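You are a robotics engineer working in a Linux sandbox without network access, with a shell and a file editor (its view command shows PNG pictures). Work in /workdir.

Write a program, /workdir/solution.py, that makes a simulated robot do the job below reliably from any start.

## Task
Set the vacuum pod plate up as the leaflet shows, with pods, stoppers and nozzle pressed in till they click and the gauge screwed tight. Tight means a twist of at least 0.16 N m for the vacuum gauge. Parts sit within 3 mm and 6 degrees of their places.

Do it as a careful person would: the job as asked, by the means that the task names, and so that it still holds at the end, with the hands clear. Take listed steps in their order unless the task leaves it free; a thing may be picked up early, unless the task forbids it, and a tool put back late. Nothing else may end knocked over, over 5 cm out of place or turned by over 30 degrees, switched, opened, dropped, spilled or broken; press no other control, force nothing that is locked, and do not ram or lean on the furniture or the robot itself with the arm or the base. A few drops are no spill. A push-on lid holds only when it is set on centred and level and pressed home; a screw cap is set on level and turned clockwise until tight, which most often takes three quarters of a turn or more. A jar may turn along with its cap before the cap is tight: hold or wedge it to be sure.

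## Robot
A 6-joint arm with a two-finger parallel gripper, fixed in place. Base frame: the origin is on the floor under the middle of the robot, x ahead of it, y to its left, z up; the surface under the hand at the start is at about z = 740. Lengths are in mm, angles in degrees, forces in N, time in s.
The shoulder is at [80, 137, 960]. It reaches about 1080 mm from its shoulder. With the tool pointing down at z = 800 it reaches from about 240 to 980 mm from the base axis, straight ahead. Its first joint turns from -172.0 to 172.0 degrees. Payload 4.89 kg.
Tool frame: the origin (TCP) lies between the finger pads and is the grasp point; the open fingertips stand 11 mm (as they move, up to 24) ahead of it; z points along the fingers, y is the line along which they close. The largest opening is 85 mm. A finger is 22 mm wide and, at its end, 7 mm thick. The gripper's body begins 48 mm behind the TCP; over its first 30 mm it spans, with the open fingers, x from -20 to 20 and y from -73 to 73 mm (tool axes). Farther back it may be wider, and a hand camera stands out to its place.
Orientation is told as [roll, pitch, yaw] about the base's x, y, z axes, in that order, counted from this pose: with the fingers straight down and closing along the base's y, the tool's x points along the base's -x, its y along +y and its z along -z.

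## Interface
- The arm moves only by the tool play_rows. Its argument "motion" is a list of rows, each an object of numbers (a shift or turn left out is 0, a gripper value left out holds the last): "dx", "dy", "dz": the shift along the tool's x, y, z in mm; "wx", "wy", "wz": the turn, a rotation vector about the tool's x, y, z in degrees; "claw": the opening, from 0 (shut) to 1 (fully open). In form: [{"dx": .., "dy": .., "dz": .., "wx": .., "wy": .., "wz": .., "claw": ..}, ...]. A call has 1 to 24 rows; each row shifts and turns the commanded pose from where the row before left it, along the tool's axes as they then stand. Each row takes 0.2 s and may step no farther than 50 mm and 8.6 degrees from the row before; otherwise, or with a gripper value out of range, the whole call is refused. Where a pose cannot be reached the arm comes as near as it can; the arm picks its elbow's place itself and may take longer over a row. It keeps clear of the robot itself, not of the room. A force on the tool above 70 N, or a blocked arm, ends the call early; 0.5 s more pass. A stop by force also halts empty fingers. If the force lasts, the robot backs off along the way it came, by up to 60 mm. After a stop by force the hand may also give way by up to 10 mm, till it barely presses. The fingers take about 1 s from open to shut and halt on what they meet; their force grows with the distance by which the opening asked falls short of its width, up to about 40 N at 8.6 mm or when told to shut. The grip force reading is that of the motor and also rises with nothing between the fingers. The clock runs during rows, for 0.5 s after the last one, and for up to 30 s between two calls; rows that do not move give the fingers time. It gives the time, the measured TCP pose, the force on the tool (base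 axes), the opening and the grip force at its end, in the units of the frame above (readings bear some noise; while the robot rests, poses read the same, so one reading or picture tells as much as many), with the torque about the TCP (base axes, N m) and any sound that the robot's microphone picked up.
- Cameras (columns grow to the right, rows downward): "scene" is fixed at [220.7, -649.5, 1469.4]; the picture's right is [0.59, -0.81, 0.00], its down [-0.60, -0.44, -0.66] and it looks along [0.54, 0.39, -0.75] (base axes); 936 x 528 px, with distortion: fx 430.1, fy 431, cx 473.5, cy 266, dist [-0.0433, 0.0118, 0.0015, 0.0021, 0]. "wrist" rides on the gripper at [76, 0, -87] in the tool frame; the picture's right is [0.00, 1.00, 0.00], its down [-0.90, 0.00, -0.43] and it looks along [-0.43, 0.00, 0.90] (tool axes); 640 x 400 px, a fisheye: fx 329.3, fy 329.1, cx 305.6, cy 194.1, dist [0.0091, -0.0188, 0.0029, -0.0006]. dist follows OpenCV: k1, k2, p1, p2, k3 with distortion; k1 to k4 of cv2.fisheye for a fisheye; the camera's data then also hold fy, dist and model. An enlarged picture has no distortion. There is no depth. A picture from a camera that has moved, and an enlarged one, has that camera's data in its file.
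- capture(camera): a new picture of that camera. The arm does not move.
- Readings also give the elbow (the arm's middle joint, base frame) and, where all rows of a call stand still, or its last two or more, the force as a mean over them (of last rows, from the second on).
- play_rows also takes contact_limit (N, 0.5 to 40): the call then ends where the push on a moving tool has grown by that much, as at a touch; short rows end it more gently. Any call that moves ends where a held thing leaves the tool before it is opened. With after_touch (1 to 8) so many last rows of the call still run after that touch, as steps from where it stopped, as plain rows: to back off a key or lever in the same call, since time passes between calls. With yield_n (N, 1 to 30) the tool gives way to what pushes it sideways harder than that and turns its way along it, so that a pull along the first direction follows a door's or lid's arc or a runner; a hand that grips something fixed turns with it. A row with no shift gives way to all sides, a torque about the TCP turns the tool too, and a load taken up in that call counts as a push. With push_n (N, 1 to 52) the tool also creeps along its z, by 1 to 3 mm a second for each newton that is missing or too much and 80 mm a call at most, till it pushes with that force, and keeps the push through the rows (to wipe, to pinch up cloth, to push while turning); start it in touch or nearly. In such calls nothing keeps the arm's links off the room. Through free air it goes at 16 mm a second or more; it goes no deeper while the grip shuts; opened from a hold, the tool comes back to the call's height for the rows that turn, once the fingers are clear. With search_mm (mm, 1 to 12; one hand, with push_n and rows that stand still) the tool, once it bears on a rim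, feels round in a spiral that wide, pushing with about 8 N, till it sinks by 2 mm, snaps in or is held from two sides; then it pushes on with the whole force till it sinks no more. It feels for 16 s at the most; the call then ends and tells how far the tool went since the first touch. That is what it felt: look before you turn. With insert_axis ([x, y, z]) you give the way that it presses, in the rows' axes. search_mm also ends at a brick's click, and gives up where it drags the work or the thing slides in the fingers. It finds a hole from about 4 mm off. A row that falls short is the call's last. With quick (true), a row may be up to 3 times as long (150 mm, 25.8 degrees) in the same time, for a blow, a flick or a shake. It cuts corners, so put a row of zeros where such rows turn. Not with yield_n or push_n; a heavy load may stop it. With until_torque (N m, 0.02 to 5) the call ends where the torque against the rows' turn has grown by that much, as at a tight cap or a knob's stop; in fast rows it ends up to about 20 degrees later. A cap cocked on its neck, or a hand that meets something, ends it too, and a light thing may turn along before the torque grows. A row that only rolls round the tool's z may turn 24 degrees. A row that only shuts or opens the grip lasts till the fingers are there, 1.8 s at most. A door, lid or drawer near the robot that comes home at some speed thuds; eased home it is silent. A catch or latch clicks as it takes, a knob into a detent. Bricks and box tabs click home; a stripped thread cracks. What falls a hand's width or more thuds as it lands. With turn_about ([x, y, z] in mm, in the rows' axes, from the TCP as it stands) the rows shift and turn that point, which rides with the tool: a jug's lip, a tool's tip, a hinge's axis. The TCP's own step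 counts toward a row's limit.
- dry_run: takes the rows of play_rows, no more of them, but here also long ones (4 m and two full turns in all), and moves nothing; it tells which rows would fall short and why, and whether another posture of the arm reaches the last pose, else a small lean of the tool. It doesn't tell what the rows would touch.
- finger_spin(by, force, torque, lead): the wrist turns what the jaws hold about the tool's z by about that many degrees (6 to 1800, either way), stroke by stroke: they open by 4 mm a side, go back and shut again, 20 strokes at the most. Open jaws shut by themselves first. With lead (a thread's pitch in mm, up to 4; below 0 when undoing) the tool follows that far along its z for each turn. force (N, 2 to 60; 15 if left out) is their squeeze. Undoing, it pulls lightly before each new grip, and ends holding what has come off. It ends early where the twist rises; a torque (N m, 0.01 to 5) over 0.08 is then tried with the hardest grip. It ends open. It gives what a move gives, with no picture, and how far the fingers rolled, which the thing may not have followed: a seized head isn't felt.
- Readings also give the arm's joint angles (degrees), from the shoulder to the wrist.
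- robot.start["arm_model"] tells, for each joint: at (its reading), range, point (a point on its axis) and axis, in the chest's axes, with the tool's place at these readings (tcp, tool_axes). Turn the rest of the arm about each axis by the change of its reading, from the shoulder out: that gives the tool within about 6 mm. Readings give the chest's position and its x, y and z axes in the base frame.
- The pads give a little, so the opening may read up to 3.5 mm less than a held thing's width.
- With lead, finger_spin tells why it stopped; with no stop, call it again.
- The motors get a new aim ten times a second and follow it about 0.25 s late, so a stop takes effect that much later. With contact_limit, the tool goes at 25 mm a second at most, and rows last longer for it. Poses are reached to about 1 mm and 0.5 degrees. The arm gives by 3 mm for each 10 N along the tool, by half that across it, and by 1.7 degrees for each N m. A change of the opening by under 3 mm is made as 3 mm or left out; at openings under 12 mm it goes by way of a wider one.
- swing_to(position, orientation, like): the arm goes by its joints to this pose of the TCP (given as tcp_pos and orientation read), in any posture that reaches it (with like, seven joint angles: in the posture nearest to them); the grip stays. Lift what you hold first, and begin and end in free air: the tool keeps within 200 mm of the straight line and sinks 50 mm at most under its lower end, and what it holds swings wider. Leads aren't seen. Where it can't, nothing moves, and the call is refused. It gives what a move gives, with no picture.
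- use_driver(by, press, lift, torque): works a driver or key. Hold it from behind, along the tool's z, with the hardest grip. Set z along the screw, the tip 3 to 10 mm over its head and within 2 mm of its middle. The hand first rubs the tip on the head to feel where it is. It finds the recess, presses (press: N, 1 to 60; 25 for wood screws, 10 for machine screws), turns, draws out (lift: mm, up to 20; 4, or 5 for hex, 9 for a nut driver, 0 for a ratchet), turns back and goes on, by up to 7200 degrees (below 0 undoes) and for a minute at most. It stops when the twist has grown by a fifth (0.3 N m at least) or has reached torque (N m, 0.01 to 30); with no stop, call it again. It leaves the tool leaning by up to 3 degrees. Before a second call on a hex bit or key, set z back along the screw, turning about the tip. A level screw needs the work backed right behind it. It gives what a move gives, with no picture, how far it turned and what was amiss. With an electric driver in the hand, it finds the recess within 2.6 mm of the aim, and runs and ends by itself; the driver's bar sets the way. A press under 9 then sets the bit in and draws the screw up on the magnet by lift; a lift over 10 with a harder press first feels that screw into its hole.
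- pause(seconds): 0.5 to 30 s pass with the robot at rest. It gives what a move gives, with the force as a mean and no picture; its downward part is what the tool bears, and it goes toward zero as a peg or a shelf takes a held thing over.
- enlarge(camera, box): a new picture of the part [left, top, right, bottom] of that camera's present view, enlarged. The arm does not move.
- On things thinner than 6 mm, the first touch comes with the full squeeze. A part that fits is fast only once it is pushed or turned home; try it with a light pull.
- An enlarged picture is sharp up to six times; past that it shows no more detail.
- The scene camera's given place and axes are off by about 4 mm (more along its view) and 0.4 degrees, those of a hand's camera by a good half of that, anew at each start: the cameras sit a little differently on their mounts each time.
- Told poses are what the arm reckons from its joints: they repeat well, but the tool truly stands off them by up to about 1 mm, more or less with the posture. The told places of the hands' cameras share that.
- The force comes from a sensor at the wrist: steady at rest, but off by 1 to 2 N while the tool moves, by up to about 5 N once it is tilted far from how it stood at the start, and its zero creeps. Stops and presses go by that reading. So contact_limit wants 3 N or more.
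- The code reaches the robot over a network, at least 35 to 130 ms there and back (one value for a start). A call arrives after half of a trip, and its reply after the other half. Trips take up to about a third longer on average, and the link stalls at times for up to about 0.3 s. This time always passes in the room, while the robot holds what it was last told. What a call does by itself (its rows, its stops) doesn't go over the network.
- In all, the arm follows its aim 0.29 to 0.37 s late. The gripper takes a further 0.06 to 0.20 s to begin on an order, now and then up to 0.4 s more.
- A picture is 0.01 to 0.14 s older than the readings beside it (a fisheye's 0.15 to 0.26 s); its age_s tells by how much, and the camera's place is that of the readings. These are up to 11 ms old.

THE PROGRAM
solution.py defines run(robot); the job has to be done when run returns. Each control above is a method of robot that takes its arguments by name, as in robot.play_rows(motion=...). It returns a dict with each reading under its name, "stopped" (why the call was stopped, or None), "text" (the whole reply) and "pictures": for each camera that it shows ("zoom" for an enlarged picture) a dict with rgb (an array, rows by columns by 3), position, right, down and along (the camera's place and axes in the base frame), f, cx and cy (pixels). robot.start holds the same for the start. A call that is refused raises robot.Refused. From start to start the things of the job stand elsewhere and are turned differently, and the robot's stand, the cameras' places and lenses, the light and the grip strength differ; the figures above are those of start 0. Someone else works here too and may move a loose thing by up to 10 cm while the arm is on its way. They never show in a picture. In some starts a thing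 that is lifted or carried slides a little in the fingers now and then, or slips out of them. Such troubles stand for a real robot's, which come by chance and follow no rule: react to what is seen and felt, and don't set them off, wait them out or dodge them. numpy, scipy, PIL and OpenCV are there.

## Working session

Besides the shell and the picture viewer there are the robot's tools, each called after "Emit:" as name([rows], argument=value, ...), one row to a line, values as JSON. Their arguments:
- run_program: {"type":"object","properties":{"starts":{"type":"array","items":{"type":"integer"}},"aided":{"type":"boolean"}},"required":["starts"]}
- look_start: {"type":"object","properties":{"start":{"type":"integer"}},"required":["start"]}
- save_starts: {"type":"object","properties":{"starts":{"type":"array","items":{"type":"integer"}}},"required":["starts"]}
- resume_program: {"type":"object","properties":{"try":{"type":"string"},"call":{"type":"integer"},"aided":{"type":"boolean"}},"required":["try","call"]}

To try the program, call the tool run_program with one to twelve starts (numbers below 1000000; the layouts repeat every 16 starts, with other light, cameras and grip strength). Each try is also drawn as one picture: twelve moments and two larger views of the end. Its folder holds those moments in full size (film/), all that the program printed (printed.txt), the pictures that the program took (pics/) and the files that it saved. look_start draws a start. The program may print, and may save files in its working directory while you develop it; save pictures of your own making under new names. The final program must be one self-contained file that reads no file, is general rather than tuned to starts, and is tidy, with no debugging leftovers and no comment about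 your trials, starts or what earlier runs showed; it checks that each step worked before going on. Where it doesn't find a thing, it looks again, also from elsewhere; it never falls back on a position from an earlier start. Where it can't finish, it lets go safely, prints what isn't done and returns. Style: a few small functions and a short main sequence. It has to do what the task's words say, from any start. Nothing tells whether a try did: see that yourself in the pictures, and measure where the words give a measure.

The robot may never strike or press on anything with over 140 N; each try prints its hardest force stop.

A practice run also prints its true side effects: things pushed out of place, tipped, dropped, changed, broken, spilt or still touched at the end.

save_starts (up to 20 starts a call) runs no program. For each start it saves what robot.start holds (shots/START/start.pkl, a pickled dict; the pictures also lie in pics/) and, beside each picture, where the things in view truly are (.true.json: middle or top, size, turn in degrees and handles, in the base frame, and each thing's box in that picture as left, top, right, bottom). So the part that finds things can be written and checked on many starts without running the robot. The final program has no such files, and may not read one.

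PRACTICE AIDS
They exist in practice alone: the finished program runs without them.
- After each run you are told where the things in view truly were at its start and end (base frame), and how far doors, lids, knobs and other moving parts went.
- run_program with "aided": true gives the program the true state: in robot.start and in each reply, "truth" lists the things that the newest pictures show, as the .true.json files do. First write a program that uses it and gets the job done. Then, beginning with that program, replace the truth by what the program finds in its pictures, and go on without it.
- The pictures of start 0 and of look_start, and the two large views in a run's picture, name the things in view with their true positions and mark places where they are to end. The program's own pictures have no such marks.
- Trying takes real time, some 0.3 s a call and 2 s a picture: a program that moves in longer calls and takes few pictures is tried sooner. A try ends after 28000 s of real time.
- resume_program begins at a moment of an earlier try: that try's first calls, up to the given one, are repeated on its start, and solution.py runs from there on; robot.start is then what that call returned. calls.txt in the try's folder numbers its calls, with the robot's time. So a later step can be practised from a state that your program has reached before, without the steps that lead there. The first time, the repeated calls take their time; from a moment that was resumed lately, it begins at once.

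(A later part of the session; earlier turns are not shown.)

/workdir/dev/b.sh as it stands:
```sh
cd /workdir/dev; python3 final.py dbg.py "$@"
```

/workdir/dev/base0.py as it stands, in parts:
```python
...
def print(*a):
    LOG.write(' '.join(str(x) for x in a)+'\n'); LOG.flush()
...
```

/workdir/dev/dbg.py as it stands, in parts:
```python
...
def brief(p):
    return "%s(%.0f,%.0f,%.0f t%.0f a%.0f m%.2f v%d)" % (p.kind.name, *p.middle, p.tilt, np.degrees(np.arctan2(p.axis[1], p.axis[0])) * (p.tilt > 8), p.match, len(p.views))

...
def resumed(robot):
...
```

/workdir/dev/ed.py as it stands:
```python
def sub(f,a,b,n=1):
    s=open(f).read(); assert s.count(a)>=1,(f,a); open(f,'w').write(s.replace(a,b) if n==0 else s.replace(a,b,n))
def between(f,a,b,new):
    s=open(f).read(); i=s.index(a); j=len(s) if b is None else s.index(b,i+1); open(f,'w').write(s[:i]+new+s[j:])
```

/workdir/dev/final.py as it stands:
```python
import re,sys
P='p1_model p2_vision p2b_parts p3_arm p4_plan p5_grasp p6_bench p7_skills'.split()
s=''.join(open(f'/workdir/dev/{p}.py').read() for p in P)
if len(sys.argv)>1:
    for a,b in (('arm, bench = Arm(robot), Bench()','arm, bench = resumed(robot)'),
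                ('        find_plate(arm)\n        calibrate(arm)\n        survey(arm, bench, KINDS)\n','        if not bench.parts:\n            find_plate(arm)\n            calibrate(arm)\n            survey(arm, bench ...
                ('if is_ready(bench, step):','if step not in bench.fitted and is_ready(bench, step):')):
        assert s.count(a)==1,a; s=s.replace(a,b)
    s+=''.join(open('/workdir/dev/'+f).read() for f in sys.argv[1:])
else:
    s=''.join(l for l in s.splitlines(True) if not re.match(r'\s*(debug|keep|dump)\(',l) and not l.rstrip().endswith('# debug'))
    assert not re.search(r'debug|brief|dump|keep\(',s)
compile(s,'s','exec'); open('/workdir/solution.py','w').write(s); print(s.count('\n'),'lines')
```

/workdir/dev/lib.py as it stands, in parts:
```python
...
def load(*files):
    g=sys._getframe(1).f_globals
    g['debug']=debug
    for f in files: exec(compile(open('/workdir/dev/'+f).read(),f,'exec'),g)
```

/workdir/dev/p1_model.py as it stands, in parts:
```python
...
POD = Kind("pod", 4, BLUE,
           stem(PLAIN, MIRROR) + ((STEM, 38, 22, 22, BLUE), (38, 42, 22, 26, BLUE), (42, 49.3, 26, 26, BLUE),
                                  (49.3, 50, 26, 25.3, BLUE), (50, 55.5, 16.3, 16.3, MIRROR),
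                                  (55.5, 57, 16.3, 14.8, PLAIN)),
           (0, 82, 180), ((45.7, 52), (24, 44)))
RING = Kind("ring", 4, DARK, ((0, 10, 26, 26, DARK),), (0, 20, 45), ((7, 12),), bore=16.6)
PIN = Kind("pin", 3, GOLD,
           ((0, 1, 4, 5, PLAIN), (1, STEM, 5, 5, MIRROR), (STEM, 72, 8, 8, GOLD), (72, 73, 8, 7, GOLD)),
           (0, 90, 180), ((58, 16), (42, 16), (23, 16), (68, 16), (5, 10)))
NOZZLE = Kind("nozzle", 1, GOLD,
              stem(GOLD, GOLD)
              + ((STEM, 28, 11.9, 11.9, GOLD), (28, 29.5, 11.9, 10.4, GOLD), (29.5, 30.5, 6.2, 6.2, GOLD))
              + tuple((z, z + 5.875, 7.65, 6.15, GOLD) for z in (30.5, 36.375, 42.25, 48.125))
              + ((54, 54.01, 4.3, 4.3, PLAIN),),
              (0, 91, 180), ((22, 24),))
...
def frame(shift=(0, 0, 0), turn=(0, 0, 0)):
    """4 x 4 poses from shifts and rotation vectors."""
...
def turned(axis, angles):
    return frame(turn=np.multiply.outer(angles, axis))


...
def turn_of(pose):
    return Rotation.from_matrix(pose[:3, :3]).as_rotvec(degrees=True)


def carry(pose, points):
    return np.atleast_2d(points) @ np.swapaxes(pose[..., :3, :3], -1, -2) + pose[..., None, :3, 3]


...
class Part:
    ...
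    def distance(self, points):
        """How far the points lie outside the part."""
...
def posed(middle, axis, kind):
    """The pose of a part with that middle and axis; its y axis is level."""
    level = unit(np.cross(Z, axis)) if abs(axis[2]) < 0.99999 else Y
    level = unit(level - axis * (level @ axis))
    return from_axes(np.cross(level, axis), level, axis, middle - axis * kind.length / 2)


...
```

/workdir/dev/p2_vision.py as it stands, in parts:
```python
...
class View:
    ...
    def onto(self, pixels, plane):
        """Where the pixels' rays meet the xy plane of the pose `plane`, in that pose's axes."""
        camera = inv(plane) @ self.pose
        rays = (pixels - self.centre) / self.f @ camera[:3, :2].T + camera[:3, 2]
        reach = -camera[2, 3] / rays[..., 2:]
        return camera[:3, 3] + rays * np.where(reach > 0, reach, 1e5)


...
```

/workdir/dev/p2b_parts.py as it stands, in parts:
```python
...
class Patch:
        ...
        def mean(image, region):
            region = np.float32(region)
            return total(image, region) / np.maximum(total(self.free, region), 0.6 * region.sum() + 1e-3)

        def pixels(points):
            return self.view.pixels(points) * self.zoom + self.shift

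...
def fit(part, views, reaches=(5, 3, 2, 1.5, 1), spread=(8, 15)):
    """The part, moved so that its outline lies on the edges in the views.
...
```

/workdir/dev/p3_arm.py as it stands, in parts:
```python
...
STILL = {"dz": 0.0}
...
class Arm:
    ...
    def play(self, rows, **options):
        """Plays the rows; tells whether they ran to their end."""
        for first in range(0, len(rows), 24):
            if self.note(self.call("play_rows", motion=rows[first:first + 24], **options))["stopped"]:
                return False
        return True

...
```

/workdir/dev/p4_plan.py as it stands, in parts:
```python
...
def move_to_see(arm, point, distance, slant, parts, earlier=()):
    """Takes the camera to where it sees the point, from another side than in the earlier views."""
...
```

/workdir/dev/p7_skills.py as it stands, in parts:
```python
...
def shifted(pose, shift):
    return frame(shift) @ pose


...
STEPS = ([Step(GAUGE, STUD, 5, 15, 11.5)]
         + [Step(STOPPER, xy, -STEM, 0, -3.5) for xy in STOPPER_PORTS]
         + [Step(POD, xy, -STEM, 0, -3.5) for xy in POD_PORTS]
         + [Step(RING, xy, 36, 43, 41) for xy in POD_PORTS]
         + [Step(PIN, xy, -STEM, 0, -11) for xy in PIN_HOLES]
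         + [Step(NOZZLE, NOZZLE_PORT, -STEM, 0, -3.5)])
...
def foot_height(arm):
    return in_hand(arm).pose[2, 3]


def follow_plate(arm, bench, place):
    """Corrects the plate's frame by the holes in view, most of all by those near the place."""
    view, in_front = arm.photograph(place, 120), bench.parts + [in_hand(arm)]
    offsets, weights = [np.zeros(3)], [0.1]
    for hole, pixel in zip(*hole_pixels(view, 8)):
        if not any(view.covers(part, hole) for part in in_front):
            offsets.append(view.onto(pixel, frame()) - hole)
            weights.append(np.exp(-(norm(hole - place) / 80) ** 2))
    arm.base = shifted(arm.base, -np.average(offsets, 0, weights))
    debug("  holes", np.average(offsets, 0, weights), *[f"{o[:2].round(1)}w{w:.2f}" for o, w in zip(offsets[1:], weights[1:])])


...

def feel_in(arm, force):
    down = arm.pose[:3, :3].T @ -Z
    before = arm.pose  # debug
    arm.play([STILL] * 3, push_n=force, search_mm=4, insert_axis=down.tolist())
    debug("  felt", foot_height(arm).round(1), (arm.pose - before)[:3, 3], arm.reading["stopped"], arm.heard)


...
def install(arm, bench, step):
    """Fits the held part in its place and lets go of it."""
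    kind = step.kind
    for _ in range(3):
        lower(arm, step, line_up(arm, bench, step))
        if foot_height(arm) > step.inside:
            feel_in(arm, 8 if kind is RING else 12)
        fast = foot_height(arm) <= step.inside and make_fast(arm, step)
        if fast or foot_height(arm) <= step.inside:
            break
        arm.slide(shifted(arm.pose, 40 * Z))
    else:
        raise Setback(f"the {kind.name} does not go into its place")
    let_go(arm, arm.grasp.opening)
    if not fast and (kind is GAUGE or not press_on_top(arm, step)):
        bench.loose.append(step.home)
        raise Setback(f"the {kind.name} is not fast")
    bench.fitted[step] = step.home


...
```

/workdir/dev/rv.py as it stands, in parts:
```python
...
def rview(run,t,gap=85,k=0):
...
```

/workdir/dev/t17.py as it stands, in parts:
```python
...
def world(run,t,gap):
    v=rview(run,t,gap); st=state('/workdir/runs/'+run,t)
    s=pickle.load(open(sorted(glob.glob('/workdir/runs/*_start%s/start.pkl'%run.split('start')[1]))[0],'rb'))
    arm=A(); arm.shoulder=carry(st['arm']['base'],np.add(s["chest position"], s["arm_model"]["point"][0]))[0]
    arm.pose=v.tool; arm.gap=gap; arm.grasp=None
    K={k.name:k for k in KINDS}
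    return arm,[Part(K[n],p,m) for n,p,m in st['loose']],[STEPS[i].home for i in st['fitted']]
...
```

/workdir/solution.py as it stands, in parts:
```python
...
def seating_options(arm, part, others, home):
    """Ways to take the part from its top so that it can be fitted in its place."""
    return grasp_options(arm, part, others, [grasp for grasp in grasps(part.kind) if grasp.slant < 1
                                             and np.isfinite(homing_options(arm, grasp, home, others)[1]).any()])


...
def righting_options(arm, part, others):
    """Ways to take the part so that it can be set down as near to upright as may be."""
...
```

```bash
cd /workdir/dev; python3 - <<'E'
import pickle,numpy as np
np.set_printoptions(suppress=True,precision=2,linewidth=200)
rows=pickle.load(open('/tmp/rows.pkl','rb'))
for foot,run,step,seen,miss,exe,m,sh,x,wall in sorted(rows,key=lambda r:r[0]): print(foot,run[4:],step,int(seen),'miss',miss,'%.2f'%np.linalg.norm(miss),'exe',exe,'%.2f'%np.linalg.norm(miss-exe),'m%.2f'%m,'%.2f'%sh,'cam',x.round(1),'%d'%wall)
E
```

```text
35.6 start28 [-95. -60.] 1 miss [0.04 0.12] 0.12 exe [-0.05  0.11] 0.10 m0.95 0.80 cam [-0.5 -0.9] -19
35.9 start37 [-95.  25.] 1 miss [-0.12  0.31] 0.33 exe [0.22 0.2 ] 0.36 m0.87 0.76 cam [-0.9 -0.5] -19
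35.9 start37 [-15.  25.] 1 miss [-0.35  0.3 ] 0.46 exe [ 0.4  -0.02] 0.81 m0.91 0.77 cam [-0.9 -0.5] -20
36.0 start37 [-95. -60.] 1 miss [-0.12  0.08] 0.14 exe [ 0.02 -0.26] 0.37 m0.91 0.77 cam [-0.6 -0.8] -20
36.1 start28 [-15.  25.] 1 miss [-0.11  0.02] 0.11 exe [-0.11  0.08] 0.06 m0.96 0.82 cam [-0.2 -1. ] 20
36.1 start34 [-15.  25.] 1 miss [-0.23  0.21] 0.31 exe [-0.09 -0.05] 0.30 m0.95 0.77 cam [ 0.8 -0.6] 20
36.3 start33 [-15.  25.] 1 miss [-0.12  0.01] 0.12 exe [-0.19  0.42] 0.41 m0.93 0.79 cam [-0.6 -0.8] 19
36.4 start30 [-95.  25.] 1 miss [ 0.48 -0.11] 0.49 exe [ 0.24 -0.24] 0.28 m0.94 0.78 cam [-0.8 -0.6] 19
36.4 start34 [-95. -60.] 0 miss [-0.    0.23] 0.23 exe [-0.01  0.56] 0.33 m0.96 0.77 cam [ 0.8 -0.6] 20
36.4 start38 [-15. -60.] 0 miss [-0.13  0.19] 0.23 exe [0.34 0.35] 0.50 m0.97 0.77 cam [ 0.6 -0.8] 19
36.5 start28 [-15. -60.] 1 miss [-0.31  0.  ] 0.31 exe [-0.16 -0.26] 0.30 m0.93 0.80 cam [-0.3 -0.9] 20
36.5 start30 [-95. -60.] 1 miss [-0.27 -0.37] 0.46 exe [-0.18 -0.22] 0.18 m0.94 0.77 cam [-0.6 -0.8] -20
36.5 start33 [-95. -60.] 1 miss [ 0.06 -0.03] 0.06 exe [0.25 0.33] 0.40 m0.95 0.80 cam [-0.8 -0.6] 20
36.6 start38 [-95.  25.] 1 miss [-0.16  0.13] 0.21 exe [ 0.55 -0.18] 0.78 m0.91 0.79 cam [0.5 0.9] 20
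36.6 start41 [-15.  25.] 1 miss [ 0.   -0.02] 0.02 exe [-0.99  0.1 ] 1.00 m0.96 0.81 cam [ 0.8 -0.6] 20
36.7 start20 [-95.  25.] 1 miss [0.05 0.29] 0.29 exe [-0.38  0.62] 0.54 m0.94 0.79 cam [-0.8 -0.6] -19
36.7 start20 [-15.  25.] 1 miss [-0.2  -0.04] 0.21 exe [-0.37  0.13] 0.24 m0.94 0.79 cam [-0.5 -0.9] 20
36.7 start20 [-95. -60.] 1 miss [-0.07  0.16] 0.18 exe [-0.23  0.25] 0.18 m0.95 0.76 cam [-0.8 -0.6] 20
36.7 start28 [-95.  25.] 1 miss [0.13 0.17] 0.22 exe [-0.54  0.63] 0.81 m0.94 0.80 cam [-0.3 -0.9] -19
36.7 start31 [-15.  25.] 1 miss [-0.13  0.06] 0.14 exe [0.46 0.02] 0.59 m0.92 0.81 cam [-0.5 -0.9] 20
36.7 start37 [-15. -60.] 0 miss [-0.5 -0.1] 0.51 exe [0.33 0.45] 0.99 m0.90 0.79 cam [-0.8 -0.6] -19
36.8 start31 [-95.  25.] 1 miss [0.07 0.06] 0.10 exe [ 0.19 -0.  ] 0.14 m0.92 0.79 cam [-0.5 -0.9] -19
36.8 start34 [-15. -60.] 1 miss [-0.38 -0.17] 0.42 exe [-0.31  0.7 ] 0.87 m0.96 0.78 cam [ 1.  -0.2] -20
36.8 start38 [-15.  25.] 1 miss [-0.11 -0.09] 0.14 exe [-0.22  0.37] 0.48 m0.89 0.77 cam [0.9 0.5] 19
36.9 start26 [-95.  25.] 1 miss [0.09 0.14] 0.16 exe [0.3 0. ] 0.25 m0.92 0.78 cam [-0.5 -0.9] -19
36.9 start40 [-15.  25.] 1 miss [-0.51 -0.17] 0.54 exe [0.28 0.19] 0.87 m0.89 0.76 cam [-0.8 -0.6] 19
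37.0 start35 [-95.  25.] 1 miss [-0.11  0.2 ] 0.23 exe [0.44 0.69] 0.74 m0.92 0.78 cam [-0.8 -0.6] -19
37.0 start45 [-15.  25.] 1 miss [-0.11 -0.04] 0.12 exe [-0.19  0.11] 0.17 m0.97 0.79 cam [ 0.5 -0.9] 20
37.0 start32 [-95.  25.] 1 miss [-0.14  0.05] 0.15 exe [ 0.2  -0.08] 0.36 m0.88 0.79 cam [-0.6 -0.8] -19
37.1 start31 [-95. -60.] 1 miss [ 0.11 -0.01] 0.11 exe [ 0.08 -0.16] 0.15 m0.93 0.81 cam [-0.5 -0.9] -19
37.1 start32 [-15. -60.] 1 miss [-0.11 -0.04] 0.12 exe [-0.32 -0.43] 0.44 m0.90 0.80 cam [0.8 0.6] 20
37.1 start39 [-15.  25.] 1 miss [-0.06 -0.07] 0.10 exe [0.07 0.01] 0.16 m0.94 0.75 cam [-0.3 -0.9] 19
37.1 start47 [-95.  25.] 1 miss [-0.15  0.04] 0.15 exe [ 0.63 -0.04] 0.78 m0.85 0.61 cam [-0.5 -0.9] -19
37.2 start33 [-95.  25.] 1 miss [-0.1   0.12] 0.16 exe [0.26 0.1 ] 0.36 m0.93 0.80 cam [-0.6 -0.8] -19
37.2 start45 [-95.  25.] 1 miss [-0.16 -0.01] 0.16 exe [0.03 0.29] 0.35 m0.97 0.79 cam [ 0.8 -0.6] 20
37.2 start34 [-95.  25.] 1 miss [-0.07  0.19] 0.21 exe [-0.38  0.81] 0.69 m0.95 0.77 cam [ 0.8 -0.6] 20
37.2 start39 [-95. -60.] 1 miss [-0.31 -0.08] 0.32 exe [ 0.18 -0.  ] 0.49 m0.92 0.77 cam [-0.6 -0.8] -19
37.2 start40 [-95.  25.] 1 miss [-0.01  0.09] 0.09 exe [ 0.19 -0.07] 0.25 m0.90 0.77 cam [-0.5 -0.9] -19
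37.3 start30 [-15.  25.] 1 miss [-0.13 -0.18] 0.23 exe [-0.44 -0.19] 0.31 m0.92 0.78 cam [-0.9 -0.5] -20
37.3 start35 [-15.  25.] 1 miss [-0.51 -0.03] 0.51 exe [-0.02  0.37] 0.64 m0.97 0.78 cam [ 0.5 -0.9] 19
37.3 start45 [-95. -60.] 0 miss [-0.34 -0.03] 0.34 exe [-0.07 -0.26] 0.35 m0.96 0.77 cam [ 0.8 -0.6] 20
37.3 start47 [-15.  25.] 1 miss [-0.01 -0.08] 0.08 exe [-0.01  0.36] 0.44 m0.93 0.81 cam [-0.5 -0.9] 20
37.3 start47 [-95. -60.] 1 miss [-0.02 -0.07] 0.07 exe [ 0.52 -0.11] 0.54 m0.80 0.57 cam [-0.5 -0.9] -19
37.4 start27 [-95.  25.] 0 miss [-0.16  0.3 ] 0.34 exe [0.01 0.58] 0.33 m0.90 0.82 cam [-0.5 -0.9] -19
37.4 start46 [-95.  25.] 1 miss [-0.1  -0.05] 0.11 exe [-0.23 -0.13] 0.15 m0.96 0.80 cam [ 0.9 -0.5] 20
37.6 start39 [-15. -60.] 0 miss [-0.54  0.18] 0.57 exe [0.35 0.37] 0.91 m0.88 0.78 cam [-0.8 -0.6] -19
37.6 start46 [-15.  25.] 1 miss [-0.25 -0.23] 0.34 exe [-0.66  0.11] 0.53 m0.96 0.80 cam [ 0.9 -0.3] 20
37.8 start38 [-95. -60.] 1 miss [-0.09 -0.03] 0.09 exe [-0.39 -0.54] 0.59 m0.90 0.79 cam [0.6 0.8] 19
37.8 start40 [-15. -60.] 0 miss [-0.09 -0.1 ] 0.13 exe [ 0.13 -0.07] 0.23 m0.97 0.78 cam [ 0.6 -0.8] 19
37.9 start26 [-15.  25.] 1 miss [-0.11 -0.14] 0.18 exe [-0.    0.17] 0.33 m0.96 0.79 cam [ 0.3 -0.9] 20
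38.1 start32 [-15.  25.] 1 miss [-0.17 -0.09] 0.20 exe [-0.68  0.03] 0.52 m0.96 0.80 cam [ 0.6 -0.8] 20
38.3 start20 [-15. -60.] 0 miss [ 0.05 -0.07] 0.09 exe [0.66 0.  ] 0.61 m0.92 0.82 cam [-0.8 -0.6] -20
38.7 start40 [-95. -60.] 0 miss [-0.29  0.09] 0.31 exe [-0.31  0.74] 0.65 m0.96 0.78 cam [ 0.6 -0.8] 20
39.1 start31 [-15. -60.] 1 miss [ 0.11 -0.09] 0.14 exe [ 0.46 -0.05] 0.36 m0.91 0.79 cam [-0.9 -0.3] 19
40.2 start45 [-15. -60.] 0 miss [-0.35  0.33] 0.48 exe [-0.36 -0.27] 0.60 m0.96 0.81 cam [ 0.5 -0.9] 20
40.4 start26 [-95. -60.] 0 miss [ 0.49 -0.51] 0.71 exe [-0.41  0.6 ] 1.43 m0.96 0.80 cam [1. 0.] -19
40.5 start27 [-95. -60.] 0 miss [-0.55 -0.48] 0.73 exe [ 0.19 -0.27] 0.77 m0.96 0.78 cam [ 0.8 -0.6] 19
40.5 start33 [-15. -60.] 1 miss [ 0.2  -0.22] 0.30 exe [ 0.41 -0.13] 0.23 m0.93 0.78 cam [-0.9 -0.3] 20
40.5 start39 [-95.  25.] 0 miss [-0.28  0.  ] 0.28 exe [0.51 0.11] 0.80 m0.87 0.78 cam [-0.5 -0.9] -19
40.6 start35 [-95. -60.] 0 miss [-0.87  0.09] 0.87 exe [-0.06  0.03] 0.81 m0.97 0.78 cam [ 0.8 -0.6] 19
40.6 start35 [-15. -60.] 1 miss [-0.73  0.08] 0.74 exe [0.03 0.01] 0.77 m0.89 0.77 cam [0.8 0.6] 20
40.7 start41 [-95. -60.] 0 miss [-0.52  0.  ] 0.52 exe [-0.36  0.42] 0.45 m0.82 0.56 cam [ 0.6 -0.8] 20
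40.8 start41 [-95.  25.] 1 miss [0.01 0.05] 0.05 exe [-0.14  0.08] 0.16 m0.96 0.81 cam [ 0.8 -0.6] 19
40.8 start46 [-15. -60.] 1 miss [-0.64  0.02] 0.64 exe [-0.37  0.46] 0.52 m0.96 0.80 cam [ 0.9 -0.3] -19
41.0 start27 [-15.  25.] 1 miss [-0.39 -0.16] 0.42 exe [-0.32  0.05] 0.22 m0.97 0.79 cam [ 0.5 -0.9] 20
41.3 start32 [-95. -60.] 0 miss [-0.08 -0.2 ] 0.22 exe [-0.06  0.21] 0.41 m0.84 0.56 cam [ 0.8 -0.6] 20
41.4 start27 [-15. -60.] 0 miss [-0.53 -0.1 ] 0.54 exe [-0.13  0.18] 0.49 m0.97 0.77 cam [ 0.5 -0.9] 19
41.4 start46 [-95. -60.] 0 miss [-0.61  0.01] 0.61 exe [-0.52  0.37] 0.38 m0.96 0.81 cam [ 0.8 -0.6] 19
41.6 start26 [-15. -60.] 1 miss [-0.11 -0.5 ] 0.51 exe [0.01 1.07] 1.57 m0.89 0.80 cam [0.8 0.6] 20
41.6 start47 [-15. -60.] 0 miss [0.39 0.11] 0.41 exe [ 0.58 -0.3 ] 0.46 m0.86 0.82 cam [-0.8 -0.6] -19
41.7 start41 [-95. -60.] 0 miss [ 0.04 -0.16] 0.17 exe [0.28 0.83] 1.02 m0.96 0.80 cam [ 0.8 -0.6] 19
42.1 start30 [-15. -60.] 1 miss [ 0.31 -0.65] 0.72 exe [-0.01  0.19] 0.90 m0.92 0.78 cam [-1.   0.2] 20
47.5 start41 [-95. -60.] 0 miss [ 0.14 -0.34] 0.37 exe [-0.08 -0.7 ] 0.42 m0.84 0.55 cam [1. 0.] -19
```

```bash
cd /workdir/dev; cat > r.py <<'E'
RESUME=("021_start41", 351)
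def run(robot):
    arm, bench = resumed(robot)
    move_to_see(arm, np.array([-50,-200,0.]), 370, 0, bench.parts)
    cmd = arm.pose
    def go(rows, tag, **o):
        nonlocal cmd
        arm.play(rows, **o)
        for r in rows: cmd = cmd @ frame([r.get(k,0) for k in ("dx","dy","dz")], [r.get(k,0) for k in ("wx","wy","wz")])
        d = inv(cmd) @ arm.pose
        print(tag, d[:3,3].round(2), turn_of(d).round(2))
    for _ in range(3): go([STILL]*2, "still")
    for _ in range(3): go([{"dz": 15.}]*2+[STILL], "dz30")
    for _ in range(4): go([{"dz": 1.}, STILL], "dz1")
    for _ in range(2): go([STILL]*2, "still")
    for _ in range(4): go([{"dz": 2.5}]*4, "dz10c", contact_limit=7)
    for _ in range(4): go([{"dx": .5}, STILL], "dx.5")
    for _ in range(4): go([{"dx": -.3}, STILL], "dx-.3")
    for _ in range(4): go([{"dz": -2.5}]*4, "dz-10")
    for _ in range(4): go([{"dz": .4}]*3, "dz1.2")
E
./b.sh r.py
```

```text
1774 lines
```

Emit:
resume_program(try="021_start41", call=351)

```text
start 41: the program ran to its end; ended at 752 s after 34 calls; force stops 0; side effects: none; picture: runs/022_start41/film.png
truly, at the start (base frame, mm): seal ring middle [546.0, -312.0, 754.0], turned -12.0 degrees; seal ring middle [497.0, -395.0, 754.0], turned -163.0 degrees; seal ring middle [463.0, -19.0, 754.0], turned 163.0 degrees; seal ring middle [621.0, -390.0, 754.0], turned -26.0 degrees; stop pin middle [565.0, 300.0, 788.0], turned -90.0 degrees; stop pin middle [565.0, 240.0, 788.0], turned -90.0 degrees; stop pin middle [565.0, 180.0, 788.0], turned -90.0 degrees; vacuum pod middle [640.0, 290.0, 781.0], turned -90.0 degrees; vacuum pod middle [744.0, 434.0, 768.0], turned 48.0 degrees; vacuum pod middle [640.0, 200.0, 781.0], turned -90.0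 degrees; vacuum pod middle [514.0, 268.0, 777.0], turned -11.0 degrees; port stopper middle [647.0, -459.0, 764.0], turned 120.0 degrees; port stopper middle [605.0, -284.0, 764.0], turned -4.0 degrees; hose nozzle middle [841.0, -324.0, 752.0], turned 7.0 degrees; vacuum gauge middle [432.0, -160.0, 763.0], turned 91.0 degrees; cracked rubber mount middle [497.0, -705.0, 768.0], turned -90.0 degrees
truly, at the end (base frame, mm): seal ring middle [645.0, -46.0, 819.0], turned 17.0 degrees; seal ring middle [497.0, -395.0, 754.0], turned -163.0 degrees; seal ring middle [645.0, 35.0, 819.0], turned -144.0 degrees; seal ring middle [621.0, -390.0, 754.0], turned -26.0 degrees; stop pin middle [565.0, 300.0, 788.0], turned -90.0 degrees; stop pin middle [565.0, 240.0, 788.0], turned -90.0 degrees; stop pin middle [565.0, 180.0, 788.0], turned -90.0 degrees; vacuum pod middle [645.0, -45.0, 793.0], turned -120.0 degrees; vacuum pod middle [560.0, -45.0, 793.0], turned 12.0 degrees; vacuum pod middle [645.0, 35.0, 793.0], turned -110.0 degrees; vacuum pod middle [560.0, 35.0, 793.0], turned -36.0 degrees; port stopper middle [560.0, -125.0, 779.0], turned 135.0 degrees; port stopper middle [645.0, -125.0, 779.0], turned 15.0 degrees; hose nozzle middle [841.0, -324.0, 752.0], turned 7.0 degrees; vacuum gauge middle [558.0, -188.0, 798.0], turned 115.0 degrees; pod plate middle [620.0, -60.0, 770.0], turned -90.0 degrees
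still [-0.07 -0.09  0.08] [-0. -0.  0.]
still [-0.05 -0.09 -0.01] [-0. -0.  0.]
still [-0.07 -0.09  0.08] [-0. -0.  0.]
dz30 [0.33 0.46 0.54] [-0.03 -0.    0.1 ]
dz30 [0.21 0.68 0.45] [-0.1  0.  -0. ]
dz30 [0.46 0.65 0.65] [-0.1  0.  -0. ]
dz1 [0.23 0.65 0.52] [-0. -0.  0.]
dz1 [-0.12  0.78  0.67] [-0. -0.  0.]
dz1 [-0.15 -0.26  0.59] [-0. -0.  0.]
dz1 [0.4  0.09 0.57] [-0.03 -0.    0.1 ]
still [0.4  0.09 0.57] [-0. -0.  0.]
still [0.4  0.09 0.57] [-0. -0.  0.]
dz10c [-0.14  0.43  0.89] [-0.03 -0.    0.1 ]
dz10c [0.4  0.63 0.46] [-0. -0.  0.]
dz10c [0.16 0.54 0.96] [-0.1  0.  -0. ]
dz10c [0.15 0.5  0.28] [-0. -0.  0.]
dx.5 [-0.4   0.55  0.16] [-0. -0.  0.]
dx.5 [0.01 0.86 0.1 ] [-0. -0.  0.]
dx.5 [-0.03 -0.02  0.43] [-0. -0.  0.]
dx.5 [0.12 0.39 0.71] [-0. -0.  0.]
dx-.3 [0.39 0.39 0.8 ] [-0. -0.  0.]
dx-.3 [0.15 0.02 0.65] [-0. -0.  0.]
dx-.3 [0.48 0.02 0.56] [-0. -0.  0.]
dx-.3 [0.78 0.02 0.56] [-0. -0.  0.]
dz-10 [-0.41  0.66  0.82] [-0. -0.  0.]
dz-10 [-0.22  0.66  0.3 ] [-0.03 -0.    0.1 ]
dz-10 [0.   0.34 0.31] [-0.03 -0.    0.1 ]
dz-10 [0.43 0.4  0.8 ] [-0.03 -0.    0.1 ]
dz1.2 [-0.25  0.29  0.55] [-0. -0.  0.]
dz1.2 [-0.33  0.49  0.57] [-0. -0.  0.]
dz1.2 [0.24 0.85 0.25] [-0. -0.  0.]
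dz1.2 [0.02 0.71 0.03] [-0. -0.  0.]
```

```bash
cd /workdir/dev; cat > t33.py <<'E'
from rv import *
load('p7_skills.py')
import re
def nums(s): return np.array([float(x) for x in re.findall(r'-?\d+\.?\d*',s)])
old=pickle.load(open('/tmp/rows.pkl','rb')); i=0; D=[]
def miss_of(v,home):
    pod=fit(home,[v],(3,2,1,1),(3,.05))
    top=carry(pod.pose,55*Z)[0]; top=top+(top-v.eye)*(41-top[2])/(top-v.eye)[2]
    return (top-carry(home.pose,55*Z)[0])[:2],pod.match
for run in sorted(glob.glob('/workdir/runs/0[12][18]_start*')):
    run=run.split('/')[-1]; step=None
    for l in open('/workdir/runs/%s/log.txt'%run):
        t=float(l.split()[0])
        if 'STEP' in l: step=nums(l.split('ring')[1])[:2] if 'STEP ring' in l else None; hol=np.zeros(3)
        if step is None: continue
        if 'holes' in l: h=nums(l.split('holes')[1].split(']')[0]); hol=hol+h; seen=h.any()
        if 'in hand' in l: th=t
        if 'lowered' in l:
            home=Part(POD,frame((*step,-14))@frame(hol))
            v=rview(run,th,12); v1=rview(run,th,12,-1); 
            a,ma=miss_of(v,home); b,mb=miss_of(v1,home)
            o=old[i]; i+=1; D.append((a-o[4],b-o[4]))
            if i%4==0: print(run,o[4],a,'%.2f'%ma,b,'%.2f'%mb,v.file[-14:],v1.file[-14:],v.f,v1.f)
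D=np.array(D); print(D.mean(0),D.std(0),abs(D).max(0))
E
python3 t33.py
```

```text
018_start20 [ 0.05 -0.07] [ 0.11 -0.05] 0.73 [0. 0.] 0.00 s/423_zoom.png s/417_zoom.png 551.8 1026.1
018_start26 [-0.11 -0.5 ] [-0.09 -0.54] 0.74 [0. 0.] 0.00 s/408_zoom.png s/401_zoom.png 551.6 1036.5
018_start27 [-0.53 -0.1 ] [-0.57 -0.07] 0.68 [0. 0.] 0.00 s/557_zoom.png s/551_zoom.png 548.2 1018.9
018_start28 [-0.31  0.  ] [-0.3   0.03] 0.72 [0. 0.] 0.00 s/498_zoom.png s/492_zoom.png 545.3 1019.6
018_start30 [ 0.31 -0.65] [ 0.36 -0.66] 0.71 [0. 0.] 0.00 s/392_zoom.png s/386_zoom.png 543.0 1012.3
018_start31 [ 0.11 -0.09] [ 0.25 -0.03] 0.73 [0. 0.] 0.00 s/371_zoom.png s/365_zoom.png 532.5 985.9
018_start33 [ 0.2  -0.22] [ 0.19 -0.18] 0.77 [0. 0.] 0.00 s/336_zoom.png s/330_zoom.png 537.3 1003.1
018_start35 [-0.73  0.08] [-0.74  0.02] 0.64 [0. 0.] 0.00 s/392_zoom.png s/386_zoom.png 545.7 1008.1
018_start45 [-0.35  0.33] [-0.37  0.33] 0.76 [0. 0.] 0.00 s/441_zoom.png s/435_zoom.png 538.3 992.1
021_start32 [-0.11 -0.04] [-0.1 -0.1] 0.74 [0. 0.] 0.00 s/483_zoom.png s/476_zoom.png 546.7 1012.3
021_start34 [-0.38 -0.17] [-0.38 -0.18] 0.71 [0. 0.] 0.00 s/561_zoom.png s/555_zoom.png 550.3 1018.9
021_start37 [-0.5 -0.1] [-0.45 -0.11] 0.67 [0. 0.] 0.00 s/425_zoom.png s/419_zoom.png 542.8 1019.6
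021_start38 [-0.13  0.19] [-0.12  0.17] 0.72 [0. 0.] 0.00 s/447_zoom.png s/441_zoom.png 552.9 1038.8
021_start39 [-0.54  0.18] [-0.52  0.17] 0.63 [0. 0.] 0.00 s/339_zoom.png s/333_zoom.png 539.5 1006.7
021_start40 [-0.09 -0.1 ] [-0.07 -0.12] 0.72 [0. 0.] 0.00 s/399_zoom.png s/393_zoom.png 549.5 1006.7
021_start41 [ 0.14 -0.34] [ 0.03 -0.32] 0.67 [ 0.06 -0.27] 0.75 s/442_zoom.png s/441_zoom.png 990.7 544.5
021_start46 [-0.61  0.01] [-0.63  0.  ] 0.74 [0. 0.] 0.00 s/383_zoom.png s/377_zoom.png 553.3 1035.8
021_start47 [-0.02 -0.07] [-0.06 -0.19] 0.66 [0.07 0.04] 0.73 s/344_zoom.png s/343_zoom.png 994.1 549.1
[[0.01 0.01]
 [0.15 0.02]] [[0.06 0.05]
 [0.25 0.19]] [[0.22 0.18]
 [0.87 0.65]]
```

```bash
cd /workdir/dev; mkdir -p bak3; cp p*.py bak3/; python3 - <<'E'
from ed import *
sub('p7_skills.py','''    """Corrects the plate's frame by the holes in view, most of all by those near the place."""
''','''    """Corrects the plate's frame by the holes in view, most of all those near the place, and by a pod that is in it."""
''')
sub('p7_skills.py','''    arm.base = shifted(arm.base, -np.average(offsets, 0, weights))
''','''    for done, home in bench.fitted.items():
        if done.kind is POD and norm(done.xy - place[:2]) < 1:
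            pod = fit(home, [view], (3, 2, 1, 1), (3, 0.05))
            top = view.pixels(carry(pod.pose, POD.length * Z)[0])
            offsets.append(view.onto(top, frame((done.foot + POD.length) * Z)) - place)
            weights.append(5 * (pod.match > 0.5))
    arm.base = shifted(arm.base, -np.average(offsets, 0, weights))
''')
sub('p7_skills.py','''        if foot_height(arm) > step.inside:
            feel_in(arm, 8 if kind is RING else 12)
''','''        if foot_height(arm) > step.inside and kind is not RING:     # a ring would be dragged out of the fingers
            feel_in(arm)
''')
sub('p7_skills.py','def feel_in(arm, force):','def feel_in(arm):')
sub('p7_skills.py','push_n=force,','push_n=12,')
E
cat t17.py; cat lib.py
```

```text
from rv import *
load('p7_skills.py')
class A: pass
def world(run,t,gap):
    v=rview(run,t,gap); st=state('/workdir/runs/'+run,t)
    s=pickle.load(open(sorted(glob.glob('/workdir/runs/*_start%s/start.pkl'%run.split('start')[1]))[0],'rb'))
    arm=A(); arm.shoulder=carry(st['arm']['base'],np.add(s["chest position"], s["arm_model"]["point"][0]))[0]
    arm.pose=v.tool; arm.gap=gap; arm.grasp=None
    K={k.name:k for k in KINDS}
    return arm,[Part(K[n],p,m) for n,p,m in st['loose']],[STEPS[i].home for i in st['fitted']]
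if __name__=='__main__':
    arm,loose,fitted=world('014_start6',990.6,23.5)
    print(arm.pose.round(2),arm.shoulder)
    g=[g for g in grasps(NOZZLE) if abs(g.slant-110)<1][0]; arm.grasp=g
    sp=with_load(arm.gap,g)
    places,costs=resting_options(arm,g,fitted); goals=shifted(places@inv(g.held.pose),30*Z)
    print(np.sort(costs)[:30].round(1), freedom(arm,arm.pose[None],sp,fitted), posture(arm.shoulder,arm.pose[None])[:2])
    for i in np.argsort(costs)[:3]:
        goal=goals[i]; start=arm.pose; print(goal[:3,3],goal[:3,2],posture(arm.shoulder,goal[None])[1])
        ends = freedom(arm, np.array([start, goal]), sp, fitted)
        for stops in detours(arm, start, goal):
            stops = [start, *stops, goal]
            poses = np.concatenate([sweep(arm, a, b) for a, b in zip(stops, stops[1:]) if b is goal or abs(a - b).max() > 1e-3])
            away = [norm(poses[:, :3, 3] - end[:3, 3], axis=1) for end in (start, goal)]
            needed = np.minimum(15, np.minimum(ends[0] - 2 + 0.1 * away[0], ends[1] - 2 + 0.1 * away[1]))
            fr=freedom(arm, poses, sp, fitted); k=np.argmin(fr-needed); print('  ',len(poses),k,poses[k,:3,3].round(),fr[k].round(1),needed[k].round(1))
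import pickle,sys,time
import numpy as np
np.set_printoptions(suppress=True, precision=2, linewidth=200)
def debug(*a): print(*a)
def load(*files):
    g=sys._getframe(1).f_globals
    g['debug']=debug
    for f in files: exec(compile(open('/workdir/dev/'+f).read(),f,'exec'),g)
```

```bash
cd /workdir/dev; cat > t34.py <<'E'
from t17 import *
import t17
g=t17.__dict__; globals().update(g)
arm,loose,fitted=world('021_start41',709.6,85)
print([brief(p) for p in fitted])
for xy in ((-55,-17.5),(-61,-12),(-50,-20),(25,-17),(-55,75),(-135,-17),(-55,-95),(25,70),(95,0)):
    p=Part(RING,frame((*xy,0)))
    print(xy, 'overlap',round(min(f.distance(p.skin).min() for f in fitted),1), len(seating_options(arm,p,fitted,STEPS[9].home)), len(righting_options(arm,p,fitted)))
for kind in (PIN,NOZZLE):
  for xy in ((-55,-17.5),(-55,25),(-15,-17.5),(25,-17),(-55,-60)):
    out=[]
    for h in (0,45,90,135):
        p=Part(kind,posed(np.array([*xy,kind.radius]),turned(Z,h)[:3,0],kind))
        if min(f.distance(p.skin).min() for f in fitted)<=0: out.append('-'); continue
        out.append(len(righting_options(arm,p,fitted)))
    print(kind.name,xy,out)
E
python3 t34.py
```

```text
['gauge(128.0,-62.0,21.0 t0 a0 m1.00 v0)', 'stopper(65.0,25.0,1.0 t0 a0 m1.00 v0)', 'stopper(65.0,-60.0,1.0 t0 a0 m1.00 v0)', 'pod(-95.0,25.0,14.5 t0 a0 m1.00 v0)', 'pod(-15.0,25.0,14.5 t0 a0 m1.00 v0)', 'pod(-95.0,-60.0,14.5 t0 a0 m1.00 v0)', 'pod(-15.0,-60.0,14.5 t0 a0 m1.00 v0)', 'ring(-95.0,25.0,41.0 t0 a0 m1.00 v0)', 'ring(-15.0,25.0,41.0 t0 a0 m1.00 v0)']
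(-55, -17.5) overlap 10.4 6 6
(-61, -12) overlap 2.3 0 0
(-50, -20) overlap 5.3 0 0
(25, -17) overlap 10.0 90 148
(-55, 75) overlap 16.3 105 175
(-135, -17) overlap 10.0 98 161
(-55, -95) overlap 5.3 99 158
(25, 70) overlap 12.3 134 227
(95, 0) overlap 1.0 147 244
pin (-55, -17.5) [0, '-', 6, '-']
pin (-55, 25) ['-', '-', 1, '-']
pin (-15, -17.5) [3, 0, '-', 0]
pin (25, -17) [9, 4, 14, '-']
pin (-55, -60) ['-', '-', 14, '-']
nozzle (-55, -17.5) [4, 0, 16, 0]
nozzle (-55, 25) ['-', '-', 24, '-']
nozzle (-15, -17.5) [16, 2, '-', 0]
nozzle (25, -17) [17, 46, 72, 81]
nozzle (-55, -60) ['-', '-', 12, '-']
```

```bash
cd /workdir/dev; ./b.sh; awk 'length>120' p*.py | grep -v "debug(" | grep -v "# debug"
```

```text
1760 lines
```

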